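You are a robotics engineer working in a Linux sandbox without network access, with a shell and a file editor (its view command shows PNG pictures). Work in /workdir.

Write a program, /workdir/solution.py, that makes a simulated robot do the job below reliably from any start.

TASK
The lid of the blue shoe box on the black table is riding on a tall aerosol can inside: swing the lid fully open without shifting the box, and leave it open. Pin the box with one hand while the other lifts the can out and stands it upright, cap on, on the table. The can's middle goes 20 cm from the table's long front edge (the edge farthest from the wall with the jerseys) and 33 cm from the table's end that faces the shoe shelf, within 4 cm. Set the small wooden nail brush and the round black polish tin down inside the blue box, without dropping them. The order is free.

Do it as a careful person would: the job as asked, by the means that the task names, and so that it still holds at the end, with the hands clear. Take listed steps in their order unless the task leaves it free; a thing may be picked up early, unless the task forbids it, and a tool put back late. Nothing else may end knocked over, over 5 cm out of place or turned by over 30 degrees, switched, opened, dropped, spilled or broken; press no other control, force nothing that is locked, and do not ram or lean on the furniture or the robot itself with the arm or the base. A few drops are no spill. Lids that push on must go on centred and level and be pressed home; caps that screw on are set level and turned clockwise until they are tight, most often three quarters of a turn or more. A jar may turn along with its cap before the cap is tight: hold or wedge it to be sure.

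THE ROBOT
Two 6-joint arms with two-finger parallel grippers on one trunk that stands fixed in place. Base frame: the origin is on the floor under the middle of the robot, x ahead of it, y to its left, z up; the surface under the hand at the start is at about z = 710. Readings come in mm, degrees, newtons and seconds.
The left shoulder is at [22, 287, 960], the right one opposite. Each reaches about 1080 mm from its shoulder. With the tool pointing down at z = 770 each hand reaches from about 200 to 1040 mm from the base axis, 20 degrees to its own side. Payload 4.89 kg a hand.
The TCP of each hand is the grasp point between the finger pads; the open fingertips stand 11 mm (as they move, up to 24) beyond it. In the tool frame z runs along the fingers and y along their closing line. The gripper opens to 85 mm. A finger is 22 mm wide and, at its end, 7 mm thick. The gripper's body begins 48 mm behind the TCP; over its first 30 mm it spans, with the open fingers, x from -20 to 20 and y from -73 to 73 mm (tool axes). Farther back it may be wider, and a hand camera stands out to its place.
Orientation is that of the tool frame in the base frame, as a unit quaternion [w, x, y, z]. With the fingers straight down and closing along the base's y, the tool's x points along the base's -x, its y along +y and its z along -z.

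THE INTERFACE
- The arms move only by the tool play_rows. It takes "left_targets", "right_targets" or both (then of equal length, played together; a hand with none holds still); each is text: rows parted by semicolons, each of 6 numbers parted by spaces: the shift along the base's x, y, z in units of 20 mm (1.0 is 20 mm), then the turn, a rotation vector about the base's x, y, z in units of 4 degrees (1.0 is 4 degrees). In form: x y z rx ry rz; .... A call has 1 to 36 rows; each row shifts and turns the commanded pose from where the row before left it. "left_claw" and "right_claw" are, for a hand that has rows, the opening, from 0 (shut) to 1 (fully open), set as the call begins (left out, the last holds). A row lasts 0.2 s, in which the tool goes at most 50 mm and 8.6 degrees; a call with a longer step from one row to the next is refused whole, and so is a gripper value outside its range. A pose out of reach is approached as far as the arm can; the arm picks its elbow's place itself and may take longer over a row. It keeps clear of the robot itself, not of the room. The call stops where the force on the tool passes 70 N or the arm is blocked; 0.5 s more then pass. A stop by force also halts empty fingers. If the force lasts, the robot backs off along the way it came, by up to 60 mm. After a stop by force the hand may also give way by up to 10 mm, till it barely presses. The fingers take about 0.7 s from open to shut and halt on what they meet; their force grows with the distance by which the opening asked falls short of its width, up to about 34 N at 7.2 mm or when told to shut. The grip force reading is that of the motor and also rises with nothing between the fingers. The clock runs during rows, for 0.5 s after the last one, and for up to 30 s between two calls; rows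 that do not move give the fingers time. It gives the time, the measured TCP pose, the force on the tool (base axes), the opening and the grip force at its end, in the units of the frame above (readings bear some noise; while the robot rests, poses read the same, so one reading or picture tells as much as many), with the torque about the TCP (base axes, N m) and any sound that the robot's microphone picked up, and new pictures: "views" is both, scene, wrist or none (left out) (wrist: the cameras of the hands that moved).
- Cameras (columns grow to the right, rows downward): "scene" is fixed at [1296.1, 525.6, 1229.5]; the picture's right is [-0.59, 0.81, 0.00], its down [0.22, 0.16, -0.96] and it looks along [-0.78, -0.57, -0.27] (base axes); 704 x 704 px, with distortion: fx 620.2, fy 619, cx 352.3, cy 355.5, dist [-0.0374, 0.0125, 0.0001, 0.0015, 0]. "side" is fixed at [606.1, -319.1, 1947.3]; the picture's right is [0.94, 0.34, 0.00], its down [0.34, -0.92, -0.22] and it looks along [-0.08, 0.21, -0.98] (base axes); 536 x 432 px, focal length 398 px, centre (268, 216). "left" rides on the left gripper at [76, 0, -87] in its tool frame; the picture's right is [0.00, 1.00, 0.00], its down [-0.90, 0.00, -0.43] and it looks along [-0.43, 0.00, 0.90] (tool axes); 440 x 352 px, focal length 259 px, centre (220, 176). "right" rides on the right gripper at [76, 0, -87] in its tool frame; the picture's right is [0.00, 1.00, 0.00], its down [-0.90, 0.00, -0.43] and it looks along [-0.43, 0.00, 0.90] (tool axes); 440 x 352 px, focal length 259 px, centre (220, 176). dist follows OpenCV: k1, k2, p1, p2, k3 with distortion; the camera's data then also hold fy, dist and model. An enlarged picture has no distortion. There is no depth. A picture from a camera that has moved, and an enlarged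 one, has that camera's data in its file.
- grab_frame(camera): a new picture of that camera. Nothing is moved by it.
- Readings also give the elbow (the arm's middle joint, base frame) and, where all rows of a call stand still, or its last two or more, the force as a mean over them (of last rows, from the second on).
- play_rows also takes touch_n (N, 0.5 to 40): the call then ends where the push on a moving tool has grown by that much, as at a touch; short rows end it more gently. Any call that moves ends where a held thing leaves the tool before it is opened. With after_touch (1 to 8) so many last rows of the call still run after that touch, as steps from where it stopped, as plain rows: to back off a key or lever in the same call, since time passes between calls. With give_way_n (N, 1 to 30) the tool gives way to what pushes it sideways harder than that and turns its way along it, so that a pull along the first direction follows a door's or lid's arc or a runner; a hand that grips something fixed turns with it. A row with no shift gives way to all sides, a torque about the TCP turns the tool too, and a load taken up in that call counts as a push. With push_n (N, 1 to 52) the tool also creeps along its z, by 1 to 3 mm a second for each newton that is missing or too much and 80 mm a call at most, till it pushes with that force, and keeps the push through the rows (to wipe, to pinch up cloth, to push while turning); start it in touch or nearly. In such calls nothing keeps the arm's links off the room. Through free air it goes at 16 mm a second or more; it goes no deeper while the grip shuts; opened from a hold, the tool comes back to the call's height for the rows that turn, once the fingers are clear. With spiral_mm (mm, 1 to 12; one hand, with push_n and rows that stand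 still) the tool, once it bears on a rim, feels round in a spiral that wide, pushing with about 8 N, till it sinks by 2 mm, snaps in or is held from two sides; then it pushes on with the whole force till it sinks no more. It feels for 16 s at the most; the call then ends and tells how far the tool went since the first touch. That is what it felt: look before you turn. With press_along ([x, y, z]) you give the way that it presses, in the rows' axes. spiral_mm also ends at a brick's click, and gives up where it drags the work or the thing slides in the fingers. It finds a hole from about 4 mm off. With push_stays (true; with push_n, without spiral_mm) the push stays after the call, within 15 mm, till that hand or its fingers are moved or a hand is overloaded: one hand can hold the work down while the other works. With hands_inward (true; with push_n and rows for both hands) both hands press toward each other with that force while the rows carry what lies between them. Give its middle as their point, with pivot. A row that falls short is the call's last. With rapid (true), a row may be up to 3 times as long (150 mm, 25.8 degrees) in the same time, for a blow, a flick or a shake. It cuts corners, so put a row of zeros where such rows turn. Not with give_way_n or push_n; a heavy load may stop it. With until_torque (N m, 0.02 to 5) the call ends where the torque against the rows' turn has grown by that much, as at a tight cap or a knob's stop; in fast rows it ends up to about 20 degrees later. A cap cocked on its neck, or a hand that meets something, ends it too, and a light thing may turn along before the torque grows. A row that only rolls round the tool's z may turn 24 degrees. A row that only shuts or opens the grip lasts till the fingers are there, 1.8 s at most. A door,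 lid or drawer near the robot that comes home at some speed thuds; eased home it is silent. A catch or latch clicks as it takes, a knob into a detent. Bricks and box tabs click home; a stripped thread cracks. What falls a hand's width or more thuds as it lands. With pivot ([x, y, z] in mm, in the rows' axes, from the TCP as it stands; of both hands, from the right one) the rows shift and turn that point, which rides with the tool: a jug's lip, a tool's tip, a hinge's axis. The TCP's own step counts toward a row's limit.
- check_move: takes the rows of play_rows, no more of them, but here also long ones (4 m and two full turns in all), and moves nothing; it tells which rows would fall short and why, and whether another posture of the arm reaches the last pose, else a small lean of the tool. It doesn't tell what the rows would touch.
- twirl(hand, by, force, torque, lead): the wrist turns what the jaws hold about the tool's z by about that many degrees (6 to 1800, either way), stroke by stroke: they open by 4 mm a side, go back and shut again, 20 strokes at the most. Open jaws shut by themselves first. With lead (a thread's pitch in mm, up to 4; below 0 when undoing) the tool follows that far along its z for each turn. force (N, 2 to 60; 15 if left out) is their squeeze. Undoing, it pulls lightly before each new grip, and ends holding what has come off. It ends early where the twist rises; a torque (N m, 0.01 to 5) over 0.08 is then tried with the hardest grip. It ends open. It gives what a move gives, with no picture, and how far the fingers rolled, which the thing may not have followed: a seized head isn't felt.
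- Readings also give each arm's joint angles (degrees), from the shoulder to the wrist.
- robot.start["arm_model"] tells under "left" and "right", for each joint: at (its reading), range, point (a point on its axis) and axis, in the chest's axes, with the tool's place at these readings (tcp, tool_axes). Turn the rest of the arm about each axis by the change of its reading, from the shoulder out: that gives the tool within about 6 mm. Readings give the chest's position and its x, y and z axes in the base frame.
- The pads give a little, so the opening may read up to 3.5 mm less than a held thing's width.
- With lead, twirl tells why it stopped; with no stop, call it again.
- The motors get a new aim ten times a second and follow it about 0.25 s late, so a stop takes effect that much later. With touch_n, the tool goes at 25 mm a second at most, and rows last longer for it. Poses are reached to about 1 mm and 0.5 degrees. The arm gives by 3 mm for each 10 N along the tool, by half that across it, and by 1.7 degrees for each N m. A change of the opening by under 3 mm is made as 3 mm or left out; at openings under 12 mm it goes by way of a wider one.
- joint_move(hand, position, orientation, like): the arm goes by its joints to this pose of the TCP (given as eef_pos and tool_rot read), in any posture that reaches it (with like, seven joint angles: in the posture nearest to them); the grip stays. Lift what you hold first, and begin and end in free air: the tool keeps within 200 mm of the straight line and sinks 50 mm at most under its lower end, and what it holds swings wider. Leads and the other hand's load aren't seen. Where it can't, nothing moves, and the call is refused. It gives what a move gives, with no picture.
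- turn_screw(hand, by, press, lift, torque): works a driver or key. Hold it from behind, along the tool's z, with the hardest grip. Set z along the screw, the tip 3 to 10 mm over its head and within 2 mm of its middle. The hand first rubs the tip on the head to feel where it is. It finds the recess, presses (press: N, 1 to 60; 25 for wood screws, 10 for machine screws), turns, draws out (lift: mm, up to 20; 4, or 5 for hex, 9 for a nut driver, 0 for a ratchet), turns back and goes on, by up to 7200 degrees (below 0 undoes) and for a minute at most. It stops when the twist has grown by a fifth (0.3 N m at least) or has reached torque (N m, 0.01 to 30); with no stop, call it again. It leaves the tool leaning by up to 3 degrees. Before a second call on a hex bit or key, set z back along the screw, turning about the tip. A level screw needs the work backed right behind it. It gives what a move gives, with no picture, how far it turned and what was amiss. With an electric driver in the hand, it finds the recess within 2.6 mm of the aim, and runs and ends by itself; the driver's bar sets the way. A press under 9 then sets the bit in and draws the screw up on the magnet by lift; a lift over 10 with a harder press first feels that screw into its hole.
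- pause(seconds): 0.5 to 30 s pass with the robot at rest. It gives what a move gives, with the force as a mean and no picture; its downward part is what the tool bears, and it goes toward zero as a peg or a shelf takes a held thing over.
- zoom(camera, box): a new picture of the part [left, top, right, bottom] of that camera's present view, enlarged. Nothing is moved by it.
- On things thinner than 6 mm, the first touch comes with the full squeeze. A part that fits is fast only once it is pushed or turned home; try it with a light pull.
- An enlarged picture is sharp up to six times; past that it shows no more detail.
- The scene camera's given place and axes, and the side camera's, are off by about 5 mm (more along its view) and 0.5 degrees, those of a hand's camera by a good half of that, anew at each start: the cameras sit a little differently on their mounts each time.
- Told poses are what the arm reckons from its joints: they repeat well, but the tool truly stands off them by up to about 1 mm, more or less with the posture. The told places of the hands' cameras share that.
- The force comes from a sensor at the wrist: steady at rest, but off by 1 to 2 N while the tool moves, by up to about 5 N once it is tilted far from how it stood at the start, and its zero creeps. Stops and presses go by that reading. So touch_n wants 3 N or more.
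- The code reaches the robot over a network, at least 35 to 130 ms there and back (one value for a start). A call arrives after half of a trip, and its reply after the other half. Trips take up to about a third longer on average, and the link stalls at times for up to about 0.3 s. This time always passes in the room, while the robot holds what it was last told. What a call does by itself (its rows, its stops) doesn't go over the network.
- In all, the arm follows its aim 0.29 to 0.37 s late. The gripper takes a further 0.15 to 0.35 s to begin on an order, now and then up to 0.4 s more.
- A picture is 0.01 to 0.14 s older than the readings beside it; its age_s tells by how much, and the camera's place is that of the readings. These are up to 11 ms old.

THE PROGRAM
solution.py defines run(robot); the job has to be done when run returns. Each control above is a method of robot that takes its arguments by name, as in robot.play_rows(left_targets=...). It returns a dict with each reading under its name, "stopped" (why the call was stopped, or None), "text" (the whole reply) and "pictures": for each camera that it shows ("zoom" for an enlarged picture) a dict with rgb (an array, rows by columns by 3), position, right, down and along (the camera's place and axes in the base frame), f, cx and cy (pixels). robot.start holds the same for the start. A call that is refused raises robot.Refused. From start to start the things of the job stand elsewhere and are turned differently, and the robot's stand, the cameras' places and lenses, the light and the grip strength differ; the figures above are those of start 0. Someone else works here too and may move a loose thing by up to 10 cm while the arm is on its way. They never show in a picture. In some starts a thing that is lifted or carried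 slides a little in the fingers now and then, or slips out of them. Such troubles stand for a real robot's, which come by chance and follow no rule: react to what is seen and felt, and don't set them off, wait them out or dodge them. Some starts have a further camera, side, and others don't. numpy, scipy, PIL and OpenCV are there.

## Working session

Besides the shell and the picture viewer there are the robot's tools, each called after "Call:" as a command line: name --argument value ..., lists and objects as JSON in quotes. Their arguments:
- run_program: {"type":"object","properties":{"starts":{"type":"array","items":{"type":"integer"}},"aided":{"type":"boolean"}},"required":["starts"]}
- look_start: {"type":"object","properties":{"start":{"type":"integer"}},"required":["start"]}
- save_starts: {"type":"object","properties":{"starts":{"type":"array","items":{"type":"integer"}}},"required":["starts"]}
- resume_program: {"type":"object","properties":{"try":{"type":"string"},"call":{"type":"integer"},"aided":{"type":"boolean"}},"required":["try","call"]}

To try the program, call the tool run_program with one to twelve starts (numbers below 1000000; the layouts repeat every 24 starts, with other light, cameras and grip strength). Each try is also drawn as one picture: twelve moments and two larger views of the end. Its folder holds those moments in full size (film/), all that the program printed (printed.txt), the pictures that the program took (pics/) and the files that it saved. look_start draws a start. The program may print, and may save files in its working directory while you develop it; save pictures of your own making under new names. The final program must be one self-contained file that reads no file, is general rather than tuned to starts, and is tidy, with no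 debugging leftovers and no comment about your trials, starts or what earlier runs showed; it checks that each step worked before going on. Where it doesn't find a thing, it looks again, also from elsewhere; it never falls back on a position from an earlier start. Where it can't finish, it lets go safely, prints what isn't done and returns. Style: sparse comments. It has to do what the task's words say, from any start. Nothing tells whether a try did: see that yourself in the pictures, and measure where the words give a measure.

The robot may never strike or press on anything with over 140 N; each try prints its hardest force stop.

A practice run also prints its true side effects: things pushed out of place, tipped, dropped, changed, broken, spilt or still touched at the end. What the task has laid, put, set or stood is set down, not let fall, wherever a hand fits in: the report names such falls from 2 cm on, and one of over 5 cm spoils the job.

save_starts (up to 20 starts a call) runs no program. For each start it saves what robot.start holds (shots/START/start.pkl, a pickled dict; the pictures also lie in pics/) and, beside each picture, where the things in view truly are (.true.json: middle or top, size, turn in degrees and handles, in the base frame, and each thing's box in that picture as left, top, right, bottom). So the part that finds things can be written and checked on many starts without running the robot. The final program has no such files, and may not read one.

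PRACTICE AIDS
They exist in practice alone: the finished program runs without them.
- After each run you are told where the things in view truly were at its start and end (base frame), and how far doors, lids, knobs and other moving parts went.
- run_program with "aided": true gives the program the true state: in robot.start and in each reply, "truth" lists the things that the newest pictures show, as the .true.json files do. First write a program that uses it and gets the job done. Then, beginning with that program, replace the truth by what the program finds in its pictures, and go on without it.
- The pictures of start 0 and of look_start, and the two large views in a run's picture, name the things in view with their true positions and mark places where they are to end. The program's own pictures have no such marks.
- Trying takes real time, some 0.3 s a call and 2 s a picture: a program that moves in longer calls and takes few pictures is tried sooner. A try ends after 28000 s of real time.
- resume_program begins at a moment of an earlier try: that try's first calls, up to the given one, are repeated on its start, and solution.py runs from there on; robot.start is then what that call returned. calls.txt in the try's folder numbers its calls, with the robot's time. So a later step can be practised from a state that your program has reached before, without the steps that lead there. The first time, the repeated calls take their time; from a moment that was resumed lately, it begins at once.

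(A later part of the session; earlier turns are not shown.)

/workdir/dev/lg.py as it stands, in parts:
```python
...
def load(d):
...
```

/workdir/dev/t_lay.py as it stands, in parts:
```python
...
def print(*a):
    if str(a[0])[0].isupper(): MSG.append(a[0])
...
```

Call:
run_program --starts '[9600,9601,9602,9603,9604,9605,9606,9607,9608,9609,9610,9611]'

```text
start 9600: the program ran to its end; ended at 299 s after 110 calls; force stops 0; side effects: none; picture: runs/025_start9600/film.png
truly, at the start (base frame, mm): shoe box lid middle [668.0, 10.0, 896.0], turned to 33.3 degrees (shut 0.0, open 165.0); shoe box middle [667.0, 14.0, 769.0], turned 109.0 degrees; air freshener can middle [646.0, 75.0, 810.0], turned -161.0 degrees; black table middle [1015.0, -50.0, 355.0], turned -90.0 degrees; nail brush middle [764.0, -445.0, 727.0], turned -80.0 degrees; blue shoe box top [667.0, 14.0, 713.0], turned 109.0 degrees; sealed tin of shoe polish middle [713.0, -328.0, 721.0], turned 40.0 degrees; lid middle [646.0, 75.0, 903.0], turned -161.0 degrees
truly, at the end (base frame, mm): shoe box lid middle [747.0, -209.0, 867.0], turned to 165.0 degrees (shut 0.0, open 165.0); shoe box middle [669.0, 13.0, 769.0], turned 109.0 degrees; air freshener can middle [560.0, 277.0, 807.0], turned -160.0 degrees; black table middle [1015.0, -50.0, 355.0], turned -90.0 degrees; nail brush middle [599.0, -13.0, 730.0], turned 60.0 degrees; blue shoe box top [669.0, 13.0, 713.0], turned 109.0 degrees; sealed tin of shoe polish middle [732.0, 34.0, 724.0], turned 55.0 degrees; lid middle [560.0, 277.0, 900.0], turned -160.0 degrees
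truly, parts that move: shoe box lid turns from 0 (shut) to 165 (open) degrees: 33.3 at the start, 33.3 to 165 on the way, 165 at the end; front short carton flap turns from 0 (shut) to 160 (open) degrees: -0 at the start, -0 to -0 on the way, -0 at the end; left long carton flap turns from 0 (shut) to 160 (open) degrees: 0 at the start, 0 to 0 on the way, 0 at the end; right long carton flap turns from 0 (shut) to 160 (open) degrees: 0 at the start, 0 to 0 on the way, 0 at the end; shoe box lid turns from 0 (shut) to 165 (open) degrees: 165 at the start, 165 to 165 on the way, 165 at the end; shoe box lid turns from 0 (shut) to 165 (open) degrees: -0 at the start, -0 to -0 on the way, -0 at the end

start 9601: the program ran to its end; ended at 345 s after 132 calls; force stops 0; side effects: none; picture: runs/025_start9601/film.png
truly, at the start (base frame, mm): shoe box lid middle [612.0, -34.0, 896.0], turned to 33.3 degrees (shut 0.0, open 165.0); shoe box middle [613.0, -30.0, 769.0], turned 74.0 degrees; air freshener can middle [630.0, 33.0, 810.0], turned 165.0 degrees; black table middle [1015.0, -50.0, 355.0], turned -90.0 degrees; nail brush middle [738.0, -307.0, 727.0], turned 169.0 degrees; blue shoe box top [613.0, -30.0, 713.0], turned 74.0 degrees; sealed tin of shoe polish middle [711.0, -464.0, 721.0], turned 58.0 degrees; lid middle [630.0, 33.0, 903.0], turned 165.0 degrees
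truly, at the end (base frame, mm): shoe box lid middle [551.0, -257.0, 867.0], turned to 165.0 degrees (shut 0.0, open 165.0); shoe box middle [614.0, -30.0, 769.0], turned 75.0 degrees; air freshener can middle [560.0, 277.0, 807.0], turned 165.0 degrees; black table middle [1015.0, -50.0, 355.0], turned -90.0 degrees; nail brush middle [543.0, -9.0, 730.0], turned -45.0 degrees; blue shoe box top [614.0, -30.0, 713.0], turned 75.0 degrees; sealed tin of shoe polish middle [682.0, -48.0, 724.0], turned 73.0 degrees; lid middle [560.0, 277.0, 900.0], turned 165.0 degrees
truly, parts that move: shoe box lid turns from 0 (shut) to 165 (open) degrees: 33.3 at the start, 33.3 to 165 on the way, 165 at the end; right long carton flap turns from 0 (shut) to 160 (open) degrees: 0 at the start, 0 to 0 on the way, 0 at the end; left long carton flap turns from 0 (shut) to 160 (open) degrees: 0 at the start, 0 to 0 on the way, 0 at the end; shoe box lid turns from 0 (shut) to 165 (open) degrees: 165 at the start, 165 to 165 on the way, 165 at the end; shoe box lid turns from 0 (shut) to 165 (open) degrees: -0 at the start, -0 to -0 on the way, -0 at the end; shoe box lid turns from 0 (shut) to 165 (open) degrees: 165 at the start, 165 to 165 on the way, 165 at the end

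start 9602: the program ran to its end; ended at 303 s after 111 calls; force stops 0; side effects: none; picture: runs/025_start9602/film.png
truly, at the start (base frame, mm): shoe box lid middle [689.0, 84.0, 896.0], turned to 33.3 degrees (shut 0.0, open 165.0); shoe box middle [686.0, 86.0, 769.0], turned 151.0 degrees; air freshener can middle [629.0, 118.0, 810.0], turned -119.0 degrees; black table middle [1015.0, 50.0, 355.0], turned -90.0 degrees; nail brush middle [637.0, -185.0, 727.0], turned 145.0 degrees; sealed tin of shoe polish middle [689.0, -354.0, 721.0], turned 177.0 degrees
truly, at the end (base frame, mm): shoe box lid middle [892.0, -28.0, 867.0], turned to 165.0 degrees (shut 0.0, open 165.0); shoe box middle [686.0, 86.0, 769.0], turned 151.0 degrees; air freshener can middle [558.0, 376.0, 807.0], turned -119.0 degrees; black table middle [1015.0, 50.0, 355.0], turned -90.0 degrees; nail brush middle [718.0, 144.0, 730.0], turned -150.0 degrees; blue shoe box top [686.0, 86.0, 713.0], turned 151.0 degrees; sealed tin of shoe polish middle [652.0, 29.0, 724.0], turned 101.0 degrees; lid middle [558.0, 376.0, 900.0], turned -119.0 degrees
truly, parts that move: shoe box lid turns from 0 (shut) to 165 (open) degrees: 33.3 at the start, 33.3 to 165 on the way, 165 at the end; front short carton flap turns from 0 (shut) to 160 (open) degrees: -0 at the start, -0 to -0 on the way, -0 at the end; left long carton flap turns from 0 (shut) to 160 (open) degrees: 0 at the start, 0 to 0 on the way, 0 at the end; right long carton flap turns from 0 (shut) to 160 (open) degrees: 0 at the start, 0 to 0 on the way, 0 at the end; shoe box lid turns from 0 (shut) to 165 (open) degrees: 165 at the start, 165 to 165 on the way, 165 at the end; shoe box lid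 turns from 0 (shut) to 165 (open) degrees: -0 at the start, -0 to -0 on the way, -0 at the end

start 9603: the program ran to its end; ended at 251 s after 93 calls; force stops 0; side effects: none; picture: runs/025_start9603/film.png
truly, at the start (base frame, mm): shoe box lid middle [692.0, 7.0, 896.0], turned to 33.3 degrees (shut 0.0, open 165.0); shoe box middle [696.0, 8.0, 769.0], turned 6.0 degrees; air freshener can middle [761.0, 15.0, 810.0], turned 96.0 degrees; black table middle [1065.0, -50.0, 355.0], turned -90.0 degrees; nail brush middle [782.0, -251.0, 727.0], turned 61.0 degrees; blue shoe box top [696.0, 8.0, 713.0], turned 6.0 degrees; sealed tin of shoe polish middle [731.0, -444.0, 721.0], turned 57.0 degrees
truly, at the end (base frame, mm): shoe box lid middle [462.0, -16.0, 867.0], turned to 165.0 degrees (shut 0.0, open 165.0); shoe box middle [696.0, 8.0, 769.0], turned 6.0 degrees; air freshener can middle [607.0, 276.0, 807.0], turned 96.0 degrees; black table middle [1065.0, -50.0, 355.0], turned -90.0 degrees; nail brush middle [690.0, 80.0, 730.0], turned 60.0 degrees; blue shoe box top [696.0, 8.0, 713.0], turned 6.0 degrees; sealed tin of shoe polish middle [703.0, -63.0, 724.0], turned -3.0 degrees; lid middle [607.0, 276.0, 900.0], turned 96.0 degrees
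truly, parts that move: shoe box lid turns from 0 (shut) to 165 (open) degrees: 33.3 at the start, 33.3 to 165 on the way, 165 at the end; front short carton flap turns from 0 (shut) to 160 (open) degrees: -0 at the start, -0 to -0 on the way, -0 at the end; left long carton flap turns from 0 (shut) to 160 (open) degrees: 0 at the start, 0 to 0 on the way, 0 at the end; right long carton flap turns from 0 (shut) to 160 (open) degrees: 0 at the start, 0 to 0 on the way, 0 at the end; shoe box lid turns from 0 (shut) to 165 (open) degrees: 165 at the start, 165 to 165 on the way, 165 at the end; shoe box lid turns from 0 (shut) to 165 (open) degrees: -0 at the start, -0 to -0 on the way, -0 at the end

start 9604: the program ran to its end; ended at 306 s after 110 calls; force stops 0; side effects: none; picture: runs/025_start9604/film.png
truly, at the start (base frame, mm): shoe box lid middle [695.0, 73.0, 896.0], turned to 33.3 degrees (shut 0.0, open 165.0); shoe box middle [696.0, 77.0, 769.0], turned 79.0 degrees; air freshener can middle [708.0, 141.0, 810.0], turned 169.0 degrees; black table middle [1015.0, 0.0, 355.0], turned -90.0 degrees; nail brush middle [665.0, -415.0, 727.0], turned -68.0 degrees; blue shoe box top [696.0, 77.0, 713.0], turned 79.0 degrees; sealed tin of shoe polish middle [678.0, -235.0, 721.0], turned -34.0 degrees; lid middle [708.0, 141.0, 903.0], turned 169.0 degrees
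truly, at the end (base frame, mm): shoe box lid middle [651.0, -154.0, 867.0], turned to 165.0 degrees (shut 0.0, open 165.0); shoe box middle [696.0, 77.0, 769.0], turned 79.0 degrees; air freshener can middle [557.0, 322.0, 807.0], turned 169.0 degrees; black table middle [1015.0, 0.0, 355.0], turned -90.0 degrees; nail brush middle [626.0, 89.0, 730.0], turned 135.0 degrees; blue shoe box top [696.0, 77.0, 713.0], turned 79.0 degrees; sealed tin of shoe polish middle [763.0, 61.0, 724.0], turned -19.0 degrees; lid middle [557.0, 322.0, 900.0], turned 169.0 degrees
truly, parts that move: shoe box lid turns from 0 (shut) to 165 (open) degrees: 33.3 at the start, 33.3 to 165 on the way, 165 at the end; shoe box lid turns from 0 (shut) to 165 (open) degrees: 165 at the start, 165 to 165 on the way, 165 at the end; shoe box lid turns from 0 (shut) to 165 (open) degrees: -0 at the start, -0 to -0 on the way, -0 at the end; left long carton flap turns from 0 (shut) to 160 (open) degrees: 0 at the start, 0 to 0 on the way, 0 at the end

start 9605: the program ran to its end; ended at 244 s after 93 calls; force stops 0; side effects: none; picture: runs/025_start9605/film.png
truly, at the start (base frame, mm): shoe box lid middle [634.0, 44.0, 896.0], turned to 33.3 degrees (shut 0.0, open 165.0); shoe box middle [638.0, 45.0, 769.0], turned 14.0 degrees; air freshener can middle [701.0, 60.0, 810.0], turned 104.0 degrees; black table middle [1015.0, -50.0, 355.0], turned -90.0 degrees; nail brush middle [639.0, -465.0, 727.0], turned 145.0 degrees; blue shoe box top [638.0, 45.0, 713.0], turned 14.0 degrees; sealed tin of shoe polish middle [642.0, -303.0, 721.0], turned -6.0 degrees; lid middle [701.0, 60.0, 903.0], turned 104.0 degrees
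truly, at the end (base frame, mm): shoe box lid middle [410.0, -10.0, 867.0], turned to 165.0 degrees (shut 0.0, open 165.0); shoe box middle [638.0, 45.0, 769.0], turned 14.0 degrees; air freshener can middle [558.0, 275.0, 807.0], turned 104.0 degrees; black table middle [1015.0, -50.0, 355.0], turned -90.0 degrees; nail brush middle [622.0, 117.0, 730.0], turned -105.0 degrees; blue shoe box top [638.0, 45.0, 713.0], turned 14.0 degrees; sealed tin of shoe polish middle [656.0, -24.0, 724.0], turned -51.0 degrees; lid middle [558.0, 275.0, 900.0], turned 104.0 degrees
truly, parts that move: shoe box lid turns from 0 (shut) to 165 (open) degrees: 33.3 at the start, 33.3 to 165 on the way, 165 at the end; front short carton flap turns from 0 (shut) to 160 (open) degrees: -0 at the start, -0 to -0 on the way, -0 at the end; left long carton flap turns from 0 (shut) to 160 (open) degrees: 0 at the start, 0 to 0 on the way, 0 at the end; right long carton flap turns from 0 (shut) to 160 (open) degrees: 0 at the start, 0 to 0 on the way, 0 at the end; shoe box lid turns from 0 (shut) to 165 (open) degrees: 165 at the start, 165 to 165 on the way, 165 at the end; shoe box lid turns from 0 (shut) to 165 (open) degrees: -0 at the start, -0 to -0 on the way, -0 at the end

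start 9606: the program ran to its end; ended at 241 s after 93 calls; force stops 0; side effects: none; picture: runs/025_start9606/film.png
truly, at the start (base frame, mm): shoe box lid middle [608.0, 62.0, 896.0], turned to 33.3 degrees (shut 0.0, open 165.0); shoe box middle [604.0, 63.0, 769.0], turned 174.0 degrees; air freshener can middle [539.0, 69.0, 810.0], turned -96.0 degrees; black table middle [965.0, 0.0, 355.0], turned -90.0 degrees; nail brush middle [596.0, -378.0, 727.0], turned 57.0 degrees; sealed tin of shoe polish middle [626.0, -262.0, 721.0], turned 133.0 degrees; lid middle [539.0, 69.0, 903.0], turned -96.0 degrees
truly, at the end (base frame, mm): shoe box lid middle [838.0, 39.0, 867.0], turned to 165.0 degrees (shut 0.0, open 165.0); shoe box middle [604.0, 63.0, 769.0], turned 174.0 degrees; air freshener can middle [510.0, 325.0, 807.0], turned -96.0 degrees; black table middle [965.0, 0.0, 355.0], turned -90.0 degrees; nail brush middle [597.0, -5.0, 730.0], turned -60.0 degrees; blue shoe box top [604.0, 63.0, 713.0], turned 174.0 degrees; sealed tin of shoe polish middle [610.0, 132.0, 724.0], turned 132.0 degrees; lid middle [510.0, 325.0, 900.0], turned -96.0 degrees
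truly, parts that move: shoe box lid turns from 0 (shut) to 165 (open) degrees: 33.3 at the start, 33.3 to 165 on the way, 165 at the end; shoe box lid turns from 0 (shut) to 165 (open) degrees: 109 at the start, 109 to 165 on the way, 165 at the end; shoe box lid turns from 0 (shut) to 165 (open) degrees: -0 at the start, -0 to -0 on the way, -0 at the end; front short carton flap turns from 0 (shut) to 160 (open) degrees: -0 at the start, -0 to -0 on the way, -0 at the end; shoe box lid turns from 0 (shut) to 165 (open) degrees: 165 at the start, 165 to 165 on the way, 165 at the end

start 9607: the program ran to its end; ended at 251 s after 93 calls; force stops 0; side effects: none; picture: runs/025_start9607/film.png
truly, at the start (base frame, mm): shoe box lid middle [714.0, 147.0, 896.0], turned to 33.3 degrees (shut 0.0, open 165.0); shoe box middle [710.0, 148.0, 769.0], turned 168.0 degrees; air freshener can middle [646.0, 161.0, 810.0], turned -102.0 degrees; black table middle [1065.0, 50.0, 355.0], turned -90.0 degrees; nail brush middle [686.0, -167.0, 727.0], turned 178.0 degrees; blue shoe box top [710.0, 148.0, 713.0], turned 168.0 degrees; sealed tin of shoe polish middle [787.0, -374.0, 721.0], turned 19.0 degrees; lid middle [646.0, 161.0, 903.0], turned -102.0 degrees
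truly, at the end (base frame, mm): shoe box lid middle [940.0, 100.0, 867.0], turned to 165.0 degrees (shut 0.0, open 165.0); shoe box middle [710.0, 148.0, 769.0], turned 168.0 degrees; air freshener can middle [606.0, 373.0, 807.0], turned -87.0 degrees; black table middle [1065.0, 50.0, 355.0], turned -90.0 degrees; nail brush middle [718.0, 182.0, 730.0], turned -150.0 degrees; blue shoe box top [710.0, 148.0, 713.0], turned 168.0 degrees; sealed tin of shoe polish middle [695.0, 79.0, 724.0], turned -41.0 degrees; lid middle [606.0, 373.0, 900.0], turned -87.0 degrees
truly, parts that move: shoe box lid turns from 0 (shut) to 165 (open) degrees: 33.3 at the start, 33.3 to 165 on the way, 165 at the end; front short carton flap turns from 0 (shut) to 160 (open) degrees: -0 at the start, -0 to -0 on the way, -0 at the end; left long carton flap turns from 0 (shut) to 160 (open) degrees: 0 at the start, 0 to 0 on the way, 0 at the end; right long carton flap turns from 0 (shut) to 160 (open) degrees: 0 at the start, 0 to 0 on the way, 0 at the end; shoe box lid turns from 0 (shut) to 165 (open) degrees: 165 at the start, 165 to 165 on the way, 165 at the end; shoe box lid turns from 0 (shut) to 165 (open) degrees: -0 at the start, -0 to -0 on the way, -0 at the end

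start 9608: the program ran to its end; ended at 258 s after 93 calls; force stops 0; side effects: none; picture: runs/025_start9608/film.png
truly, at the start (base frame, mm): shoe box lid middle [740.0, 38.0, 896.0], turned to 33.3 degrees (shut 0.0, open 165.0); shoe box middle [736.0, 37.0, 769.0], turned -162.0 degrees; air freshener can middle [674.0, 16.0, 810.0], turned -72.0 degrees; black table middle [1065.0, 0.0, 355.0], turned -90.0 degrees; nail brush middle [811.0, -235.0, 727.0], turned -149.0 degrees; blue shoe box top [736.0, 37.0, 713.0], turned -162.0 degrees; sealed tin of shoe polish middle [768.0, -377.0, 721.0], turned 87.0 degrees; lid middle [674.0, 16.0, 903.0], turned -72.0 degrees
truly, at the end (base frame, mm): shoe box lid middle [959.0, 111.0, 867.0], turned to 165.0 degrees (shut 0.0, open 165.0); shoe box middle [736.0, 37.0, 769.0], turned -162.0 degrees; air freshener can middle [607.0, 325.0, 807.0], turned -72.0 degrees; black table middle [1065.0, 0.0, 355.0], turned -90.0 degrees; nail brush middle [716.0, 105.0, 730.0], turned -105.0 degrees; blue shoe box top [736.0, 37.0, 713.0], turned -162.0 degrees; sealed tin of shoe polish middle [758.0, -29.0, 724.0], turned 57.0 degrees; lid middle [607.0, 325.0, 900.0], turned -72.0 degrees
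truly, parts that move: shoe box lid turns from 0 (shut) to 165 (open) degrees: 33.3 at the start, 33.3 to 165 on the way, 165 at the end; shoe box lid turns from 0 (shut) to 165 (open) degrees: 126.2 at the start, 126.2 to 165 on the way, 165 at the end; shoe box lid turns from 0 (shut) to 165 (open) degrees: -0 at the start, -0 to -0 on the way, -0 at the end; front short carton flap turns from 0 (shut) to 160 (open) degrees: -0 at the start, -0 to -0 on the way, -0 at the end; left long carton flap turns from 0 (shut) to 160 (open) degrees: 0 at the start, 0 to 0 on the way, 0 at the end; right long carton flap turns from 0 (shut) to 160 (open) degrees: 0 at the start, 0 to 0 on the way, 0 at the end

start 9609: the program ran to its end; ended at 250 s after 93 calls; force stops 0; side effects: none; picture: runs/025_start9609/film.png
truly, at the start (base frame, mm): shoe box lid middle [657.0, 105.0, 896.0], turned to 33.3 degrees (shut 0.0, open 165.0); shoe box middle [661.0, 105.0, 769.0], turned 3.0 degrees; air freshener can middle [726.0, 108.0, 810.0], turned 93.0 degrees; black table middle [1015.0, 0.0, 355.0], turned -90.0 degrees; nail brush middle [729.0, -256.0, 727.0], turned -158.0 degrees; blue shoe box top [661.0, 105.0, 713.0], turned 3.0 degrees; sealed tin of shoe polish middle [649.0, -352.0, 721.0], turned -103.0 degrees
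truly, at the end (base frame, mm): shoe box lid middle [426.0, 91.0, 867.0], turned to 165.0 degrees (shut 0.0, open 165.0); shoe box middle [661.0, 105.0, 769.0], turned 3.0 degrees; air freshener can middle [561.0, 328.0, 807.0], turned 93.0 degrees; black table middle [1015.0, 0.0, 355.0], turned -90.0 degrees; nail brush middle [658.0, 176.0, 730.0], turned -120.0 degrees; blue shoe box top [661.0, 105.0, 713.0], turned 3.0 degrees; sealed tin of shoe polish middle [666.0, 35.0, 724.0], turned -178.0 degrees; lid middle [561.0, 328.0, 900.0], turned 93.0 degrees
truly, parts that move: shoe box lid turns from 0 (shut) to 165 (open) degrees: 33.3 at the start, 33.3 to 165 on the way, 165 at the end; shoe box lid turns from 0 (shut) to 165 (open) degrees: 33.3 at the start, 33.3 to 33.3 on the way, 33.3 at the end; shoe box lid turns from 0 (shut) to 165 (open) degrees: -0 at the start, -0 to -0 on the way, -0 at the end; shoe box lid turns from 0 (shut) to 165 (open) degrees: 165 at the start, 165 to 165 on the way, 165 at the end; left long carton flap turns from 0 (shut) to 160 (open) degrees: 0 at the start, 0 to 0 on the way, 0 at the end; right long carton flap turns from 0 (shut) to 160 (open) degrees: 0 at the start, 0 to 0 on the way, 0 at the end

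start 9610: the program ran to its end; ended at 275 s after 100 calls; force stops 0; side effects: none; picture: runs/025_start9610/film.png
truly, at the start (base frame, mm): shoe box lid middle [714.0, 4.0, 896.0], turned to 33.3 degrees (shut 0.0, open 165.0); shoe box middle [710.0, 3.0, 769.0], turned -166.0 degrees; air freshener can middle [647.0, -13.0, 810.0], turned -76.0 degrees; black table middle [1015.0, -50.0, 355.0], turned -90.0 degrees; nail brush middle [760.0, -419.0, 727.0], turned 92.0 degrees; blue shoe box top [710.0, 3.0, 713.0], turned -166.0 degrees; sealed tin of shoe polish middle [650.0, -405.0, 721.0], turned 66.0 degrees; lid middle [647.0, -13.0, 903.0], turned -76.0 degrees
truly, at the end (base frame, mm): shoe box lid middle [938.0, 61.0, 867.0], turned to 165.0 degrees (shut 0.0, open 165.0); shoe box middle [710.0, 3.0, 769.0], turned -166.0 degrees; air freshener can middle [561.0, 277.0, 807.0], turned -106.0 degrees; black table middle [1015.0, -50.0, 355.0], turned -90.0 degrees; nail brush middle [694.0, 73.0, 730.0], turned -120.0 degrees; blue shoe box top [710.0, 3.0, 713.0], turned -166.0 degrees; sealed tin of shoe polish middle [726.0, -65.0, 724.0], turned 20.0 degrees; lid middle [561.0, 277.0, 900.0], turned -106.0 degrees
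truly, parts that move: shoe box lid turns from 0 (shut) to 165 (open) degrees: 33.3 at the start, 33.3 to 165 on the way, 165 at the end; shoe box lid turns from 0 (shut) to 165 (open) degrees: 125 at the start, 125 to 165 on the way, 165 at the end; shoe box lid turns from 0 (shut) to 165 (open) degrees: -0 at the start, -0 to -0 on the way, -0 at the end; front short carton flap turns from 0 (shut) to 160 (open) degrees: -0 at the start, -0 to -0 on the way, -0 at the end; left long carton flap turns from 0 (shut) to 160 (open) degrees: 0 at the start, 0 to 0 on the way, 0 at the end; right long carton flap turns from 0 (shut) to 160 (open) degrees: 0 at the start, 0 to 0 on the way, 0 at the end; shoe box lid turns from 0 (shut) to 165 (open) degrees: 165 at the start, 165 to 165 on the way, 165 at the end

start 9611: the program ran to its end; ended at 246 s after 94 calls; force stops 0; side effects: none; picture: runs/025_start9611/film.png
truly, at the start (base frame, mm): shoe box lid middle [621.0, 53.0, 896.0], turned to 33.3 degrees (shut 0.0, open 165.0); shoe box middle [625.0, 52.0, 769.0], turned -17.0 degrees; air freshener can middle [687.0, 33.0, 810.0], turned 73.0 degrees; black table middle [1015.0, 0.0, 355.0], turned -90.0 degrees; nail brush middle [760.0, -255.0, 727.0], turned -88.0 degrees; blue shoe box top [625.0, 52.0, 713.0], turned -17.0 degrees; sealed tin of shoe polish middle [617.0, -368.0, 721.0], turned -32.0 degrees
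truly, at the end (base frame, mm): shoe box lid middle [400.0, 120.0, 867.0], turned to 165.0 degrees (shut 0.0, open 165.0); shoe box middle [625.0, 52.0, 769.0], turned -17.0 degrees; air freshener can middle [559.0, 328.0, 807.0], turned 73.0 degrees; black table middle [1015.0, 0.0, 355.0], turned -90.0 degrees; nail brush middle [605.0, -15.0, 730.0], turned -75.0 degrees; blue shoe box top [625.0, 52.0, 713.0], turned -17.0 degrees; sealed tin of shoe polish middle [647.0, 120.0, 724.0], turned 12.0 degrees; lid middle [559.0, 328.0, 900.0], turned 73.0 degrees
truly, parts that move: shoe box lid turns from 0 (shut) to 165 (open) degrees: 33.3 at the start, 33.3 to 165 on the way, 165 at the end; shoe box lid turns from 0 (shut) to 165 (open) degrees: 33.3 at the start, 33.3 to 165 on the way, 165 at the end; shoe box lid turns from 0 (shut) to 165 (open) degrees: -0 at the start, -0 to -0 on the way, -0 at the end; front short carton flap turns from 0 (shut) to 160 (open) degrees: -0 at the start, -0 to -0 on the way, -0 at the end; left long carton flap turns from 0 (shut) to 160 (open) degrees: 0 at the start, 0 to 0 on the way, 0 at the end; right long carton flap turns from 0 (shut) to 160 (open) degrees: 0 at the start, 0 to 0 on the way, 0 at the end
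```

View /workdir/runs/025_start9611/film.png

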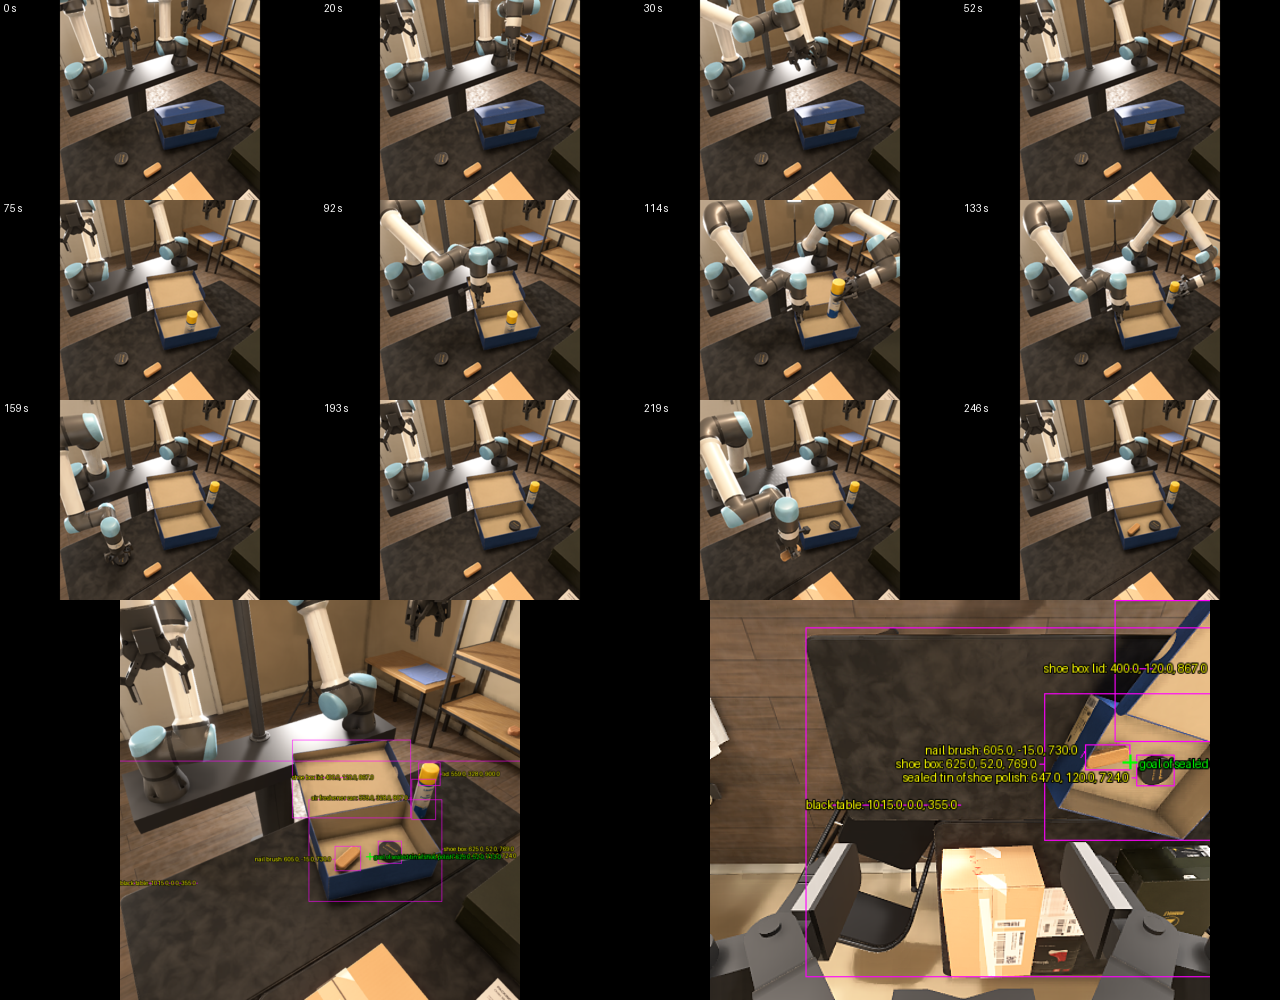

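```bash
cd /workdir; for d in runs/025_*; do echo "$d: $(cat $d/printed.txt | tr '\n' '|')"; done; ls runs/025_start9611 runs/025_start9611/film; python3 - <<'EOF'
import json,glob
for s in (11,6,9):
    seen=set()
    for f in glob.glob(f'/workdir/shots/{s}/**/*.true.json',recursive=True):
        d=json.load(open(f))
        items=d if isinstance(d,list) else d.get('things',d)
        for t in items:
            k=json.dumps({a:b for a,b in t.items() if a not in('box',)})
            if k not in seen:
                seen.add(k); print(s,k[:260])
EOF
```

```text
runs/025_start9600: 
runs/025_start9601: 
runs/025_start9602: 
runs/025_start9603: 
runs/025_start9604: 
runs/025_start9605: 
runs/025_start9606: 
runs/025_start9607: 
runs/025_start9608: 
runs/025_start9609: 
runs/025_start9610: 
runs/025_start9611: 
runs/025_start9611:
calls.txt
film
film.png
pics
printed.txt
solution.py

runs/025_start9611/film:
00_0s.png
01_20s.png
02_30s.png
03_52s.png
04_75s.png
05_92s.png
06_114s.png
07_133s.png
08_159s.png
09_193s.png
10_219s.png
11_246s.png
11 {"name": "shoe box lid", "centre": [621.0, 53.0, 896.0], "handles": [[719.0, 23.0, 925.0], [631.0, -127.0, 899.0]], "moves": "turns", "axis": [-0.29, -0.96, 0.0], "pivot": [517.0, 85.0, 830.0], "now": 33.3, "shut_open": [0.0, 165.0]}
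11 {"name": "shoe box", "centre": [625.0, 52.0, 769.0], "size": [226.0, 332.0, 119.0], "yaw": -17.0, "tilt": 0, "foot_top_z": [710.0, 829.0]}
11 {"name": "air freshener can", "centre": [687.0, 33.0, 810.0], "size": [57.0, 57.0, 195.0], "yaw": 73.0, "tilt": 0, "foot_top_z": [713.0, 908.0]}
11 {"name": "black table", "centre": [1015.0, 0.0, 355.0], "size": [1316.0, 1312.0, 710.0], "yaw": -90.0, "tilt": 0, "foot_top_z": [0.0, 710.0]}
11 {"name": "nail brush", "centre": [760.0, -255.0, 727.0], "size": [95.0, 36.0, 34.0], "yaw": -88.0, "tilt": 0, "foot_top_z": [710.0, 744.0]}
11 {"name": "blue shoe box", "top": [625.0, 52.0, 713.0], "size": [220.0, 326.0], "yaw": -17.0}
11 {"name": "sealed tin of shoe polish", "centre": [617.0, -368.0, 721.0], "size": [74.0, 74.0, 23.0], "yaw": -32.0, "tilt": 0, "foot_top_z": [710.0, 733.0]}
6 {"name": "shoe box lid", "centre": [608.0, 62.0, 896.0], "handles": [[506.0, 73.0, 925.0], [563.0, 237.0, 899.0]], "moves": "turns", "axis": [0.1, 0.99, 0.0], "pivot": [716.0, 51.0, 830.0], "now": 33.3, "shut_open": [0.0, 165.0]}
6 {"name": "shoe box", "centre": [604.0, 63.0, 769.0], "size": [226.0, 332.0, 119.0], "yaw": 174.0, "tilt": 0, "foot_top_z": [710.0, 829.0]}
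6 {"name": "air freshener can", "centre": [539.0, 69.0, 810.0], "size": [57.0, 57.0, 195.0], "yaw": -96.0, "tilt": 0, "foot_top_z": [713.0, 908.0]}
6 {"name": "black table", "centre": [965.0, 0.0, 355.0], "size": [1316.0, 1312.0, 710.0], "yaw": -90.0, "tilt": 0, "foot_top_z": [0.0, 710.0]}
6 {"name": "nail brush", "centre": [596.0, -378.0, 727.0], "size": [95.0, 36.0, 34.0], "yaw": 57.0, "tilt": 0, "foot_top_z": [710.0, 744.0]}
6 {"name": "sealed tin of shoe polish", "centre": [626.0, -262.0, 721.0], "size": [74.0, 74.0, 23.0], "yaw": 133.0, "tilt": 0, "foot_top_z": [710.0, 733.0]}
6 {"name": "lid", "centre": [539.0, 69.0, 903.0], "size": [57.0, 57.0, 52.0], "yaw": -96.0, "tilt": 0, "foot_top_z": [877.0, 929.0]}
9 {"name": "shoe box lid", "centre": [657.0, 105.0, 896.0], "handles": [[759.0, 110.0, 925.0], [727.0, -61.0, 899.0]], "moves": "turns", "axis": [0.05, -1.0, 0.0], "pivot": [548.0, 99.0, 830.0], "now": 33.3, "shut_open": [0.0, 165.0]}
9 {"name": "shoe box", "centre": [661.0, 105.0, 769.0], "size": [226.0, 332.0, 119.0], "yaw": 3.0, "tilt": 0, "foot_top_z": [710.0, 829.0]}
9 {"name": "air freshener can", "centre": [726.0, 108.0, 810.0], "size": [57.0, 57.0, 195.0], "yaw": 93.0, "tilt": 0, "foot_top_z": [713.0, 908.0]}
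9 {"name": "black table", "centre": [1015.0, 0.0, 355.0], "size": [1316.0, 1312.0, 710.0], "yaw": -90.0, "tilt": 0, "foot_top_z": [0.0, 710.0]}
9 {"name": "nail brush", "centre": [729.0, -256.0, 727.0], "size": [95.0, 36.0, 34.0], "yaw": -158.0, "tilt": 0, "foot_top_z": [710.0, 744.0]}
9 {"name": "blue shoe box", "top": [661.0, 105.0, 713.0], "size": [220.0, 326.0], "yaw": 3.0}
9 {"name": "sealed tin of shoe polish", "centre": [649.0, -352.0, 721.0], "size": [74.0, 74.0, 23.0], "yaw": -103.0, "tilt": 0, "foot_top_z": [710.0, 733.0]}
9 {"name": "lid", "centre": [726.0, 108.0, 903.0], "size": [57.0, 57.0, 52.0], "yaw": 93.0, "tilt": 0, "foot_top_z": [877.0, 929.0]}
```

```bash
cd /workdir && md5sum solution.py dev/solution_final_v1.py && cat dev/lg.py | head -30 && python3 - <<'EOF'
import sys,glob,pickle
sys.path.insert(0,'/workdir/dev')
import lg
for d in sorted(glob.glob('/workdir/runs/011_*')):
    try: L=lg.load(d)
    except Exception as e:
        try: L=lg.load(d.split('/')[-1])
        except Exception as e2: print(d,e,e2); continue
    lids={}
    for e in L:
        tr=e.get('truth') if isinstance(e,dict) else None
        for t in tr or []:
            if t['name']=='shoe box lid':
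                k=tuple(round(v/20)*20 for v in t['pivot'])
                lids.setdefault(k,[])
                if not lids[k] or lids[k][-1]!=t['now']: lids[k].append(t['now'])
    print(d.split('/')[-1],lids)
EOF
```

```text
deb994352cb969d9c28732aa1fcd7896  solution.py
deb994352cb969d9c28732aa1fcd7896  dev/solution_final_v1.py
import pickle,glob,cv2,numpy as np
def load(d):
    L=pickle.load(open(f'/workdir/runs/{d}/log.pkl','rb'))
    for e in L: e['pic']['rgb']=cv2.imdecode(e['pic']['rgb'],1); e['run']=d
    good=None
    for e in L:
        b=e['truth'].get('shoe box')
        if b and abs(b['size'][0]-226)<2: good=b
        elif good: e['truth']['shoe box']=good
    return L
def runs(pat): return sorted(p.split('/')[-2] for p in glob.glob(f'/workdir/runs/{pat}/log.pkl'))
def sheet(ims,cols,path='v.png',size=(440,352),labels=None):
    out=[]
    for i,im in enumerate(ims):
        if im.ndim==2: im=np.dstack([im]*3)
        im=cv2.resize(np.ascontiguousarray(im).astype(np.uint8),size,interpolation=cv2.INTER_AREA)
        if labels: cv2.putText(im,str(labels[i]),(3,14),0,.45,(0,255,0),1)
        out.append(im)
    while len(out)%cols: out.append(out[0]*0)
    cv2.imwrite(path,np.vstack([np.hstack(out[i:i+cols]) for i in range(0,len(out),cols)])[...,::-1])Traceback (most recent call last):
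  File "<stdin>", line 13, in <module>
TypeError: string indices must be integers, not 'str'
```

```bash
cd /workdir && python3 - <<'EOF'
import glob,pickle
for d in sorted(glob.glob('/workdir/runs/011_*')):
    L=pickle.load(open(d+'/log.pkl','rb'))
    lids={}
    for e in L:
        t=e['truth'].get('shoe box lid')
        if t:
            k=tuple(round(v/20)*20 for v in t['pivot'])
            lids.setdefault(k,[])
            if not lids[k] or lids[k][-1]!=t['now']: lids[k].append(t['now'])
    print(d.split('/')[-1],lids)
EOF
```

```text
011_start10 {(820, 40, 840): [33.3, 165.0], (1080, 340, 840): [-0.0]}
011_start11 {(520, 80, 840): [33.3, 165.0], (1080, 380, 840): [-0.0]}
011_start12 {(800, 80, 840): [33.3, 165.0]}
011_start13 {(580, 60, 840): [33.3, 165.0], (1040, 380, 840): [-0.0]}
011_start15 {(660, -60, 840): [33.3, 165.0], (1120, 380, 840): [-0.0]}
011_start16 {(780, 20, 840): [33.3, 164.9, 164.7, 164.8], (1080, 380, 840): [-0.0]}
011_start17 {(560, -60, 840): [33.3, 165.0], (1080, 340, 840): [-0.0]}
011_start2 {(780, 40, 840): [33.3, 165.0], (1080, 440, 840): [-0.0]}
011_start5 {(520, 20, 840): [33.3, 165.0], (1080, 340, 840): [-0.0]}
011_start6 {(720, 60, 840): [33.3, 165.0], (1040, 380, 840): [-0.0]}
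011_start8 {(840, 80, 840): [33.3, 165.0]}
011_start9 {(540, 100, 840): [33.3, 165.0], (1080, 380, 840): [-0.0]}
```

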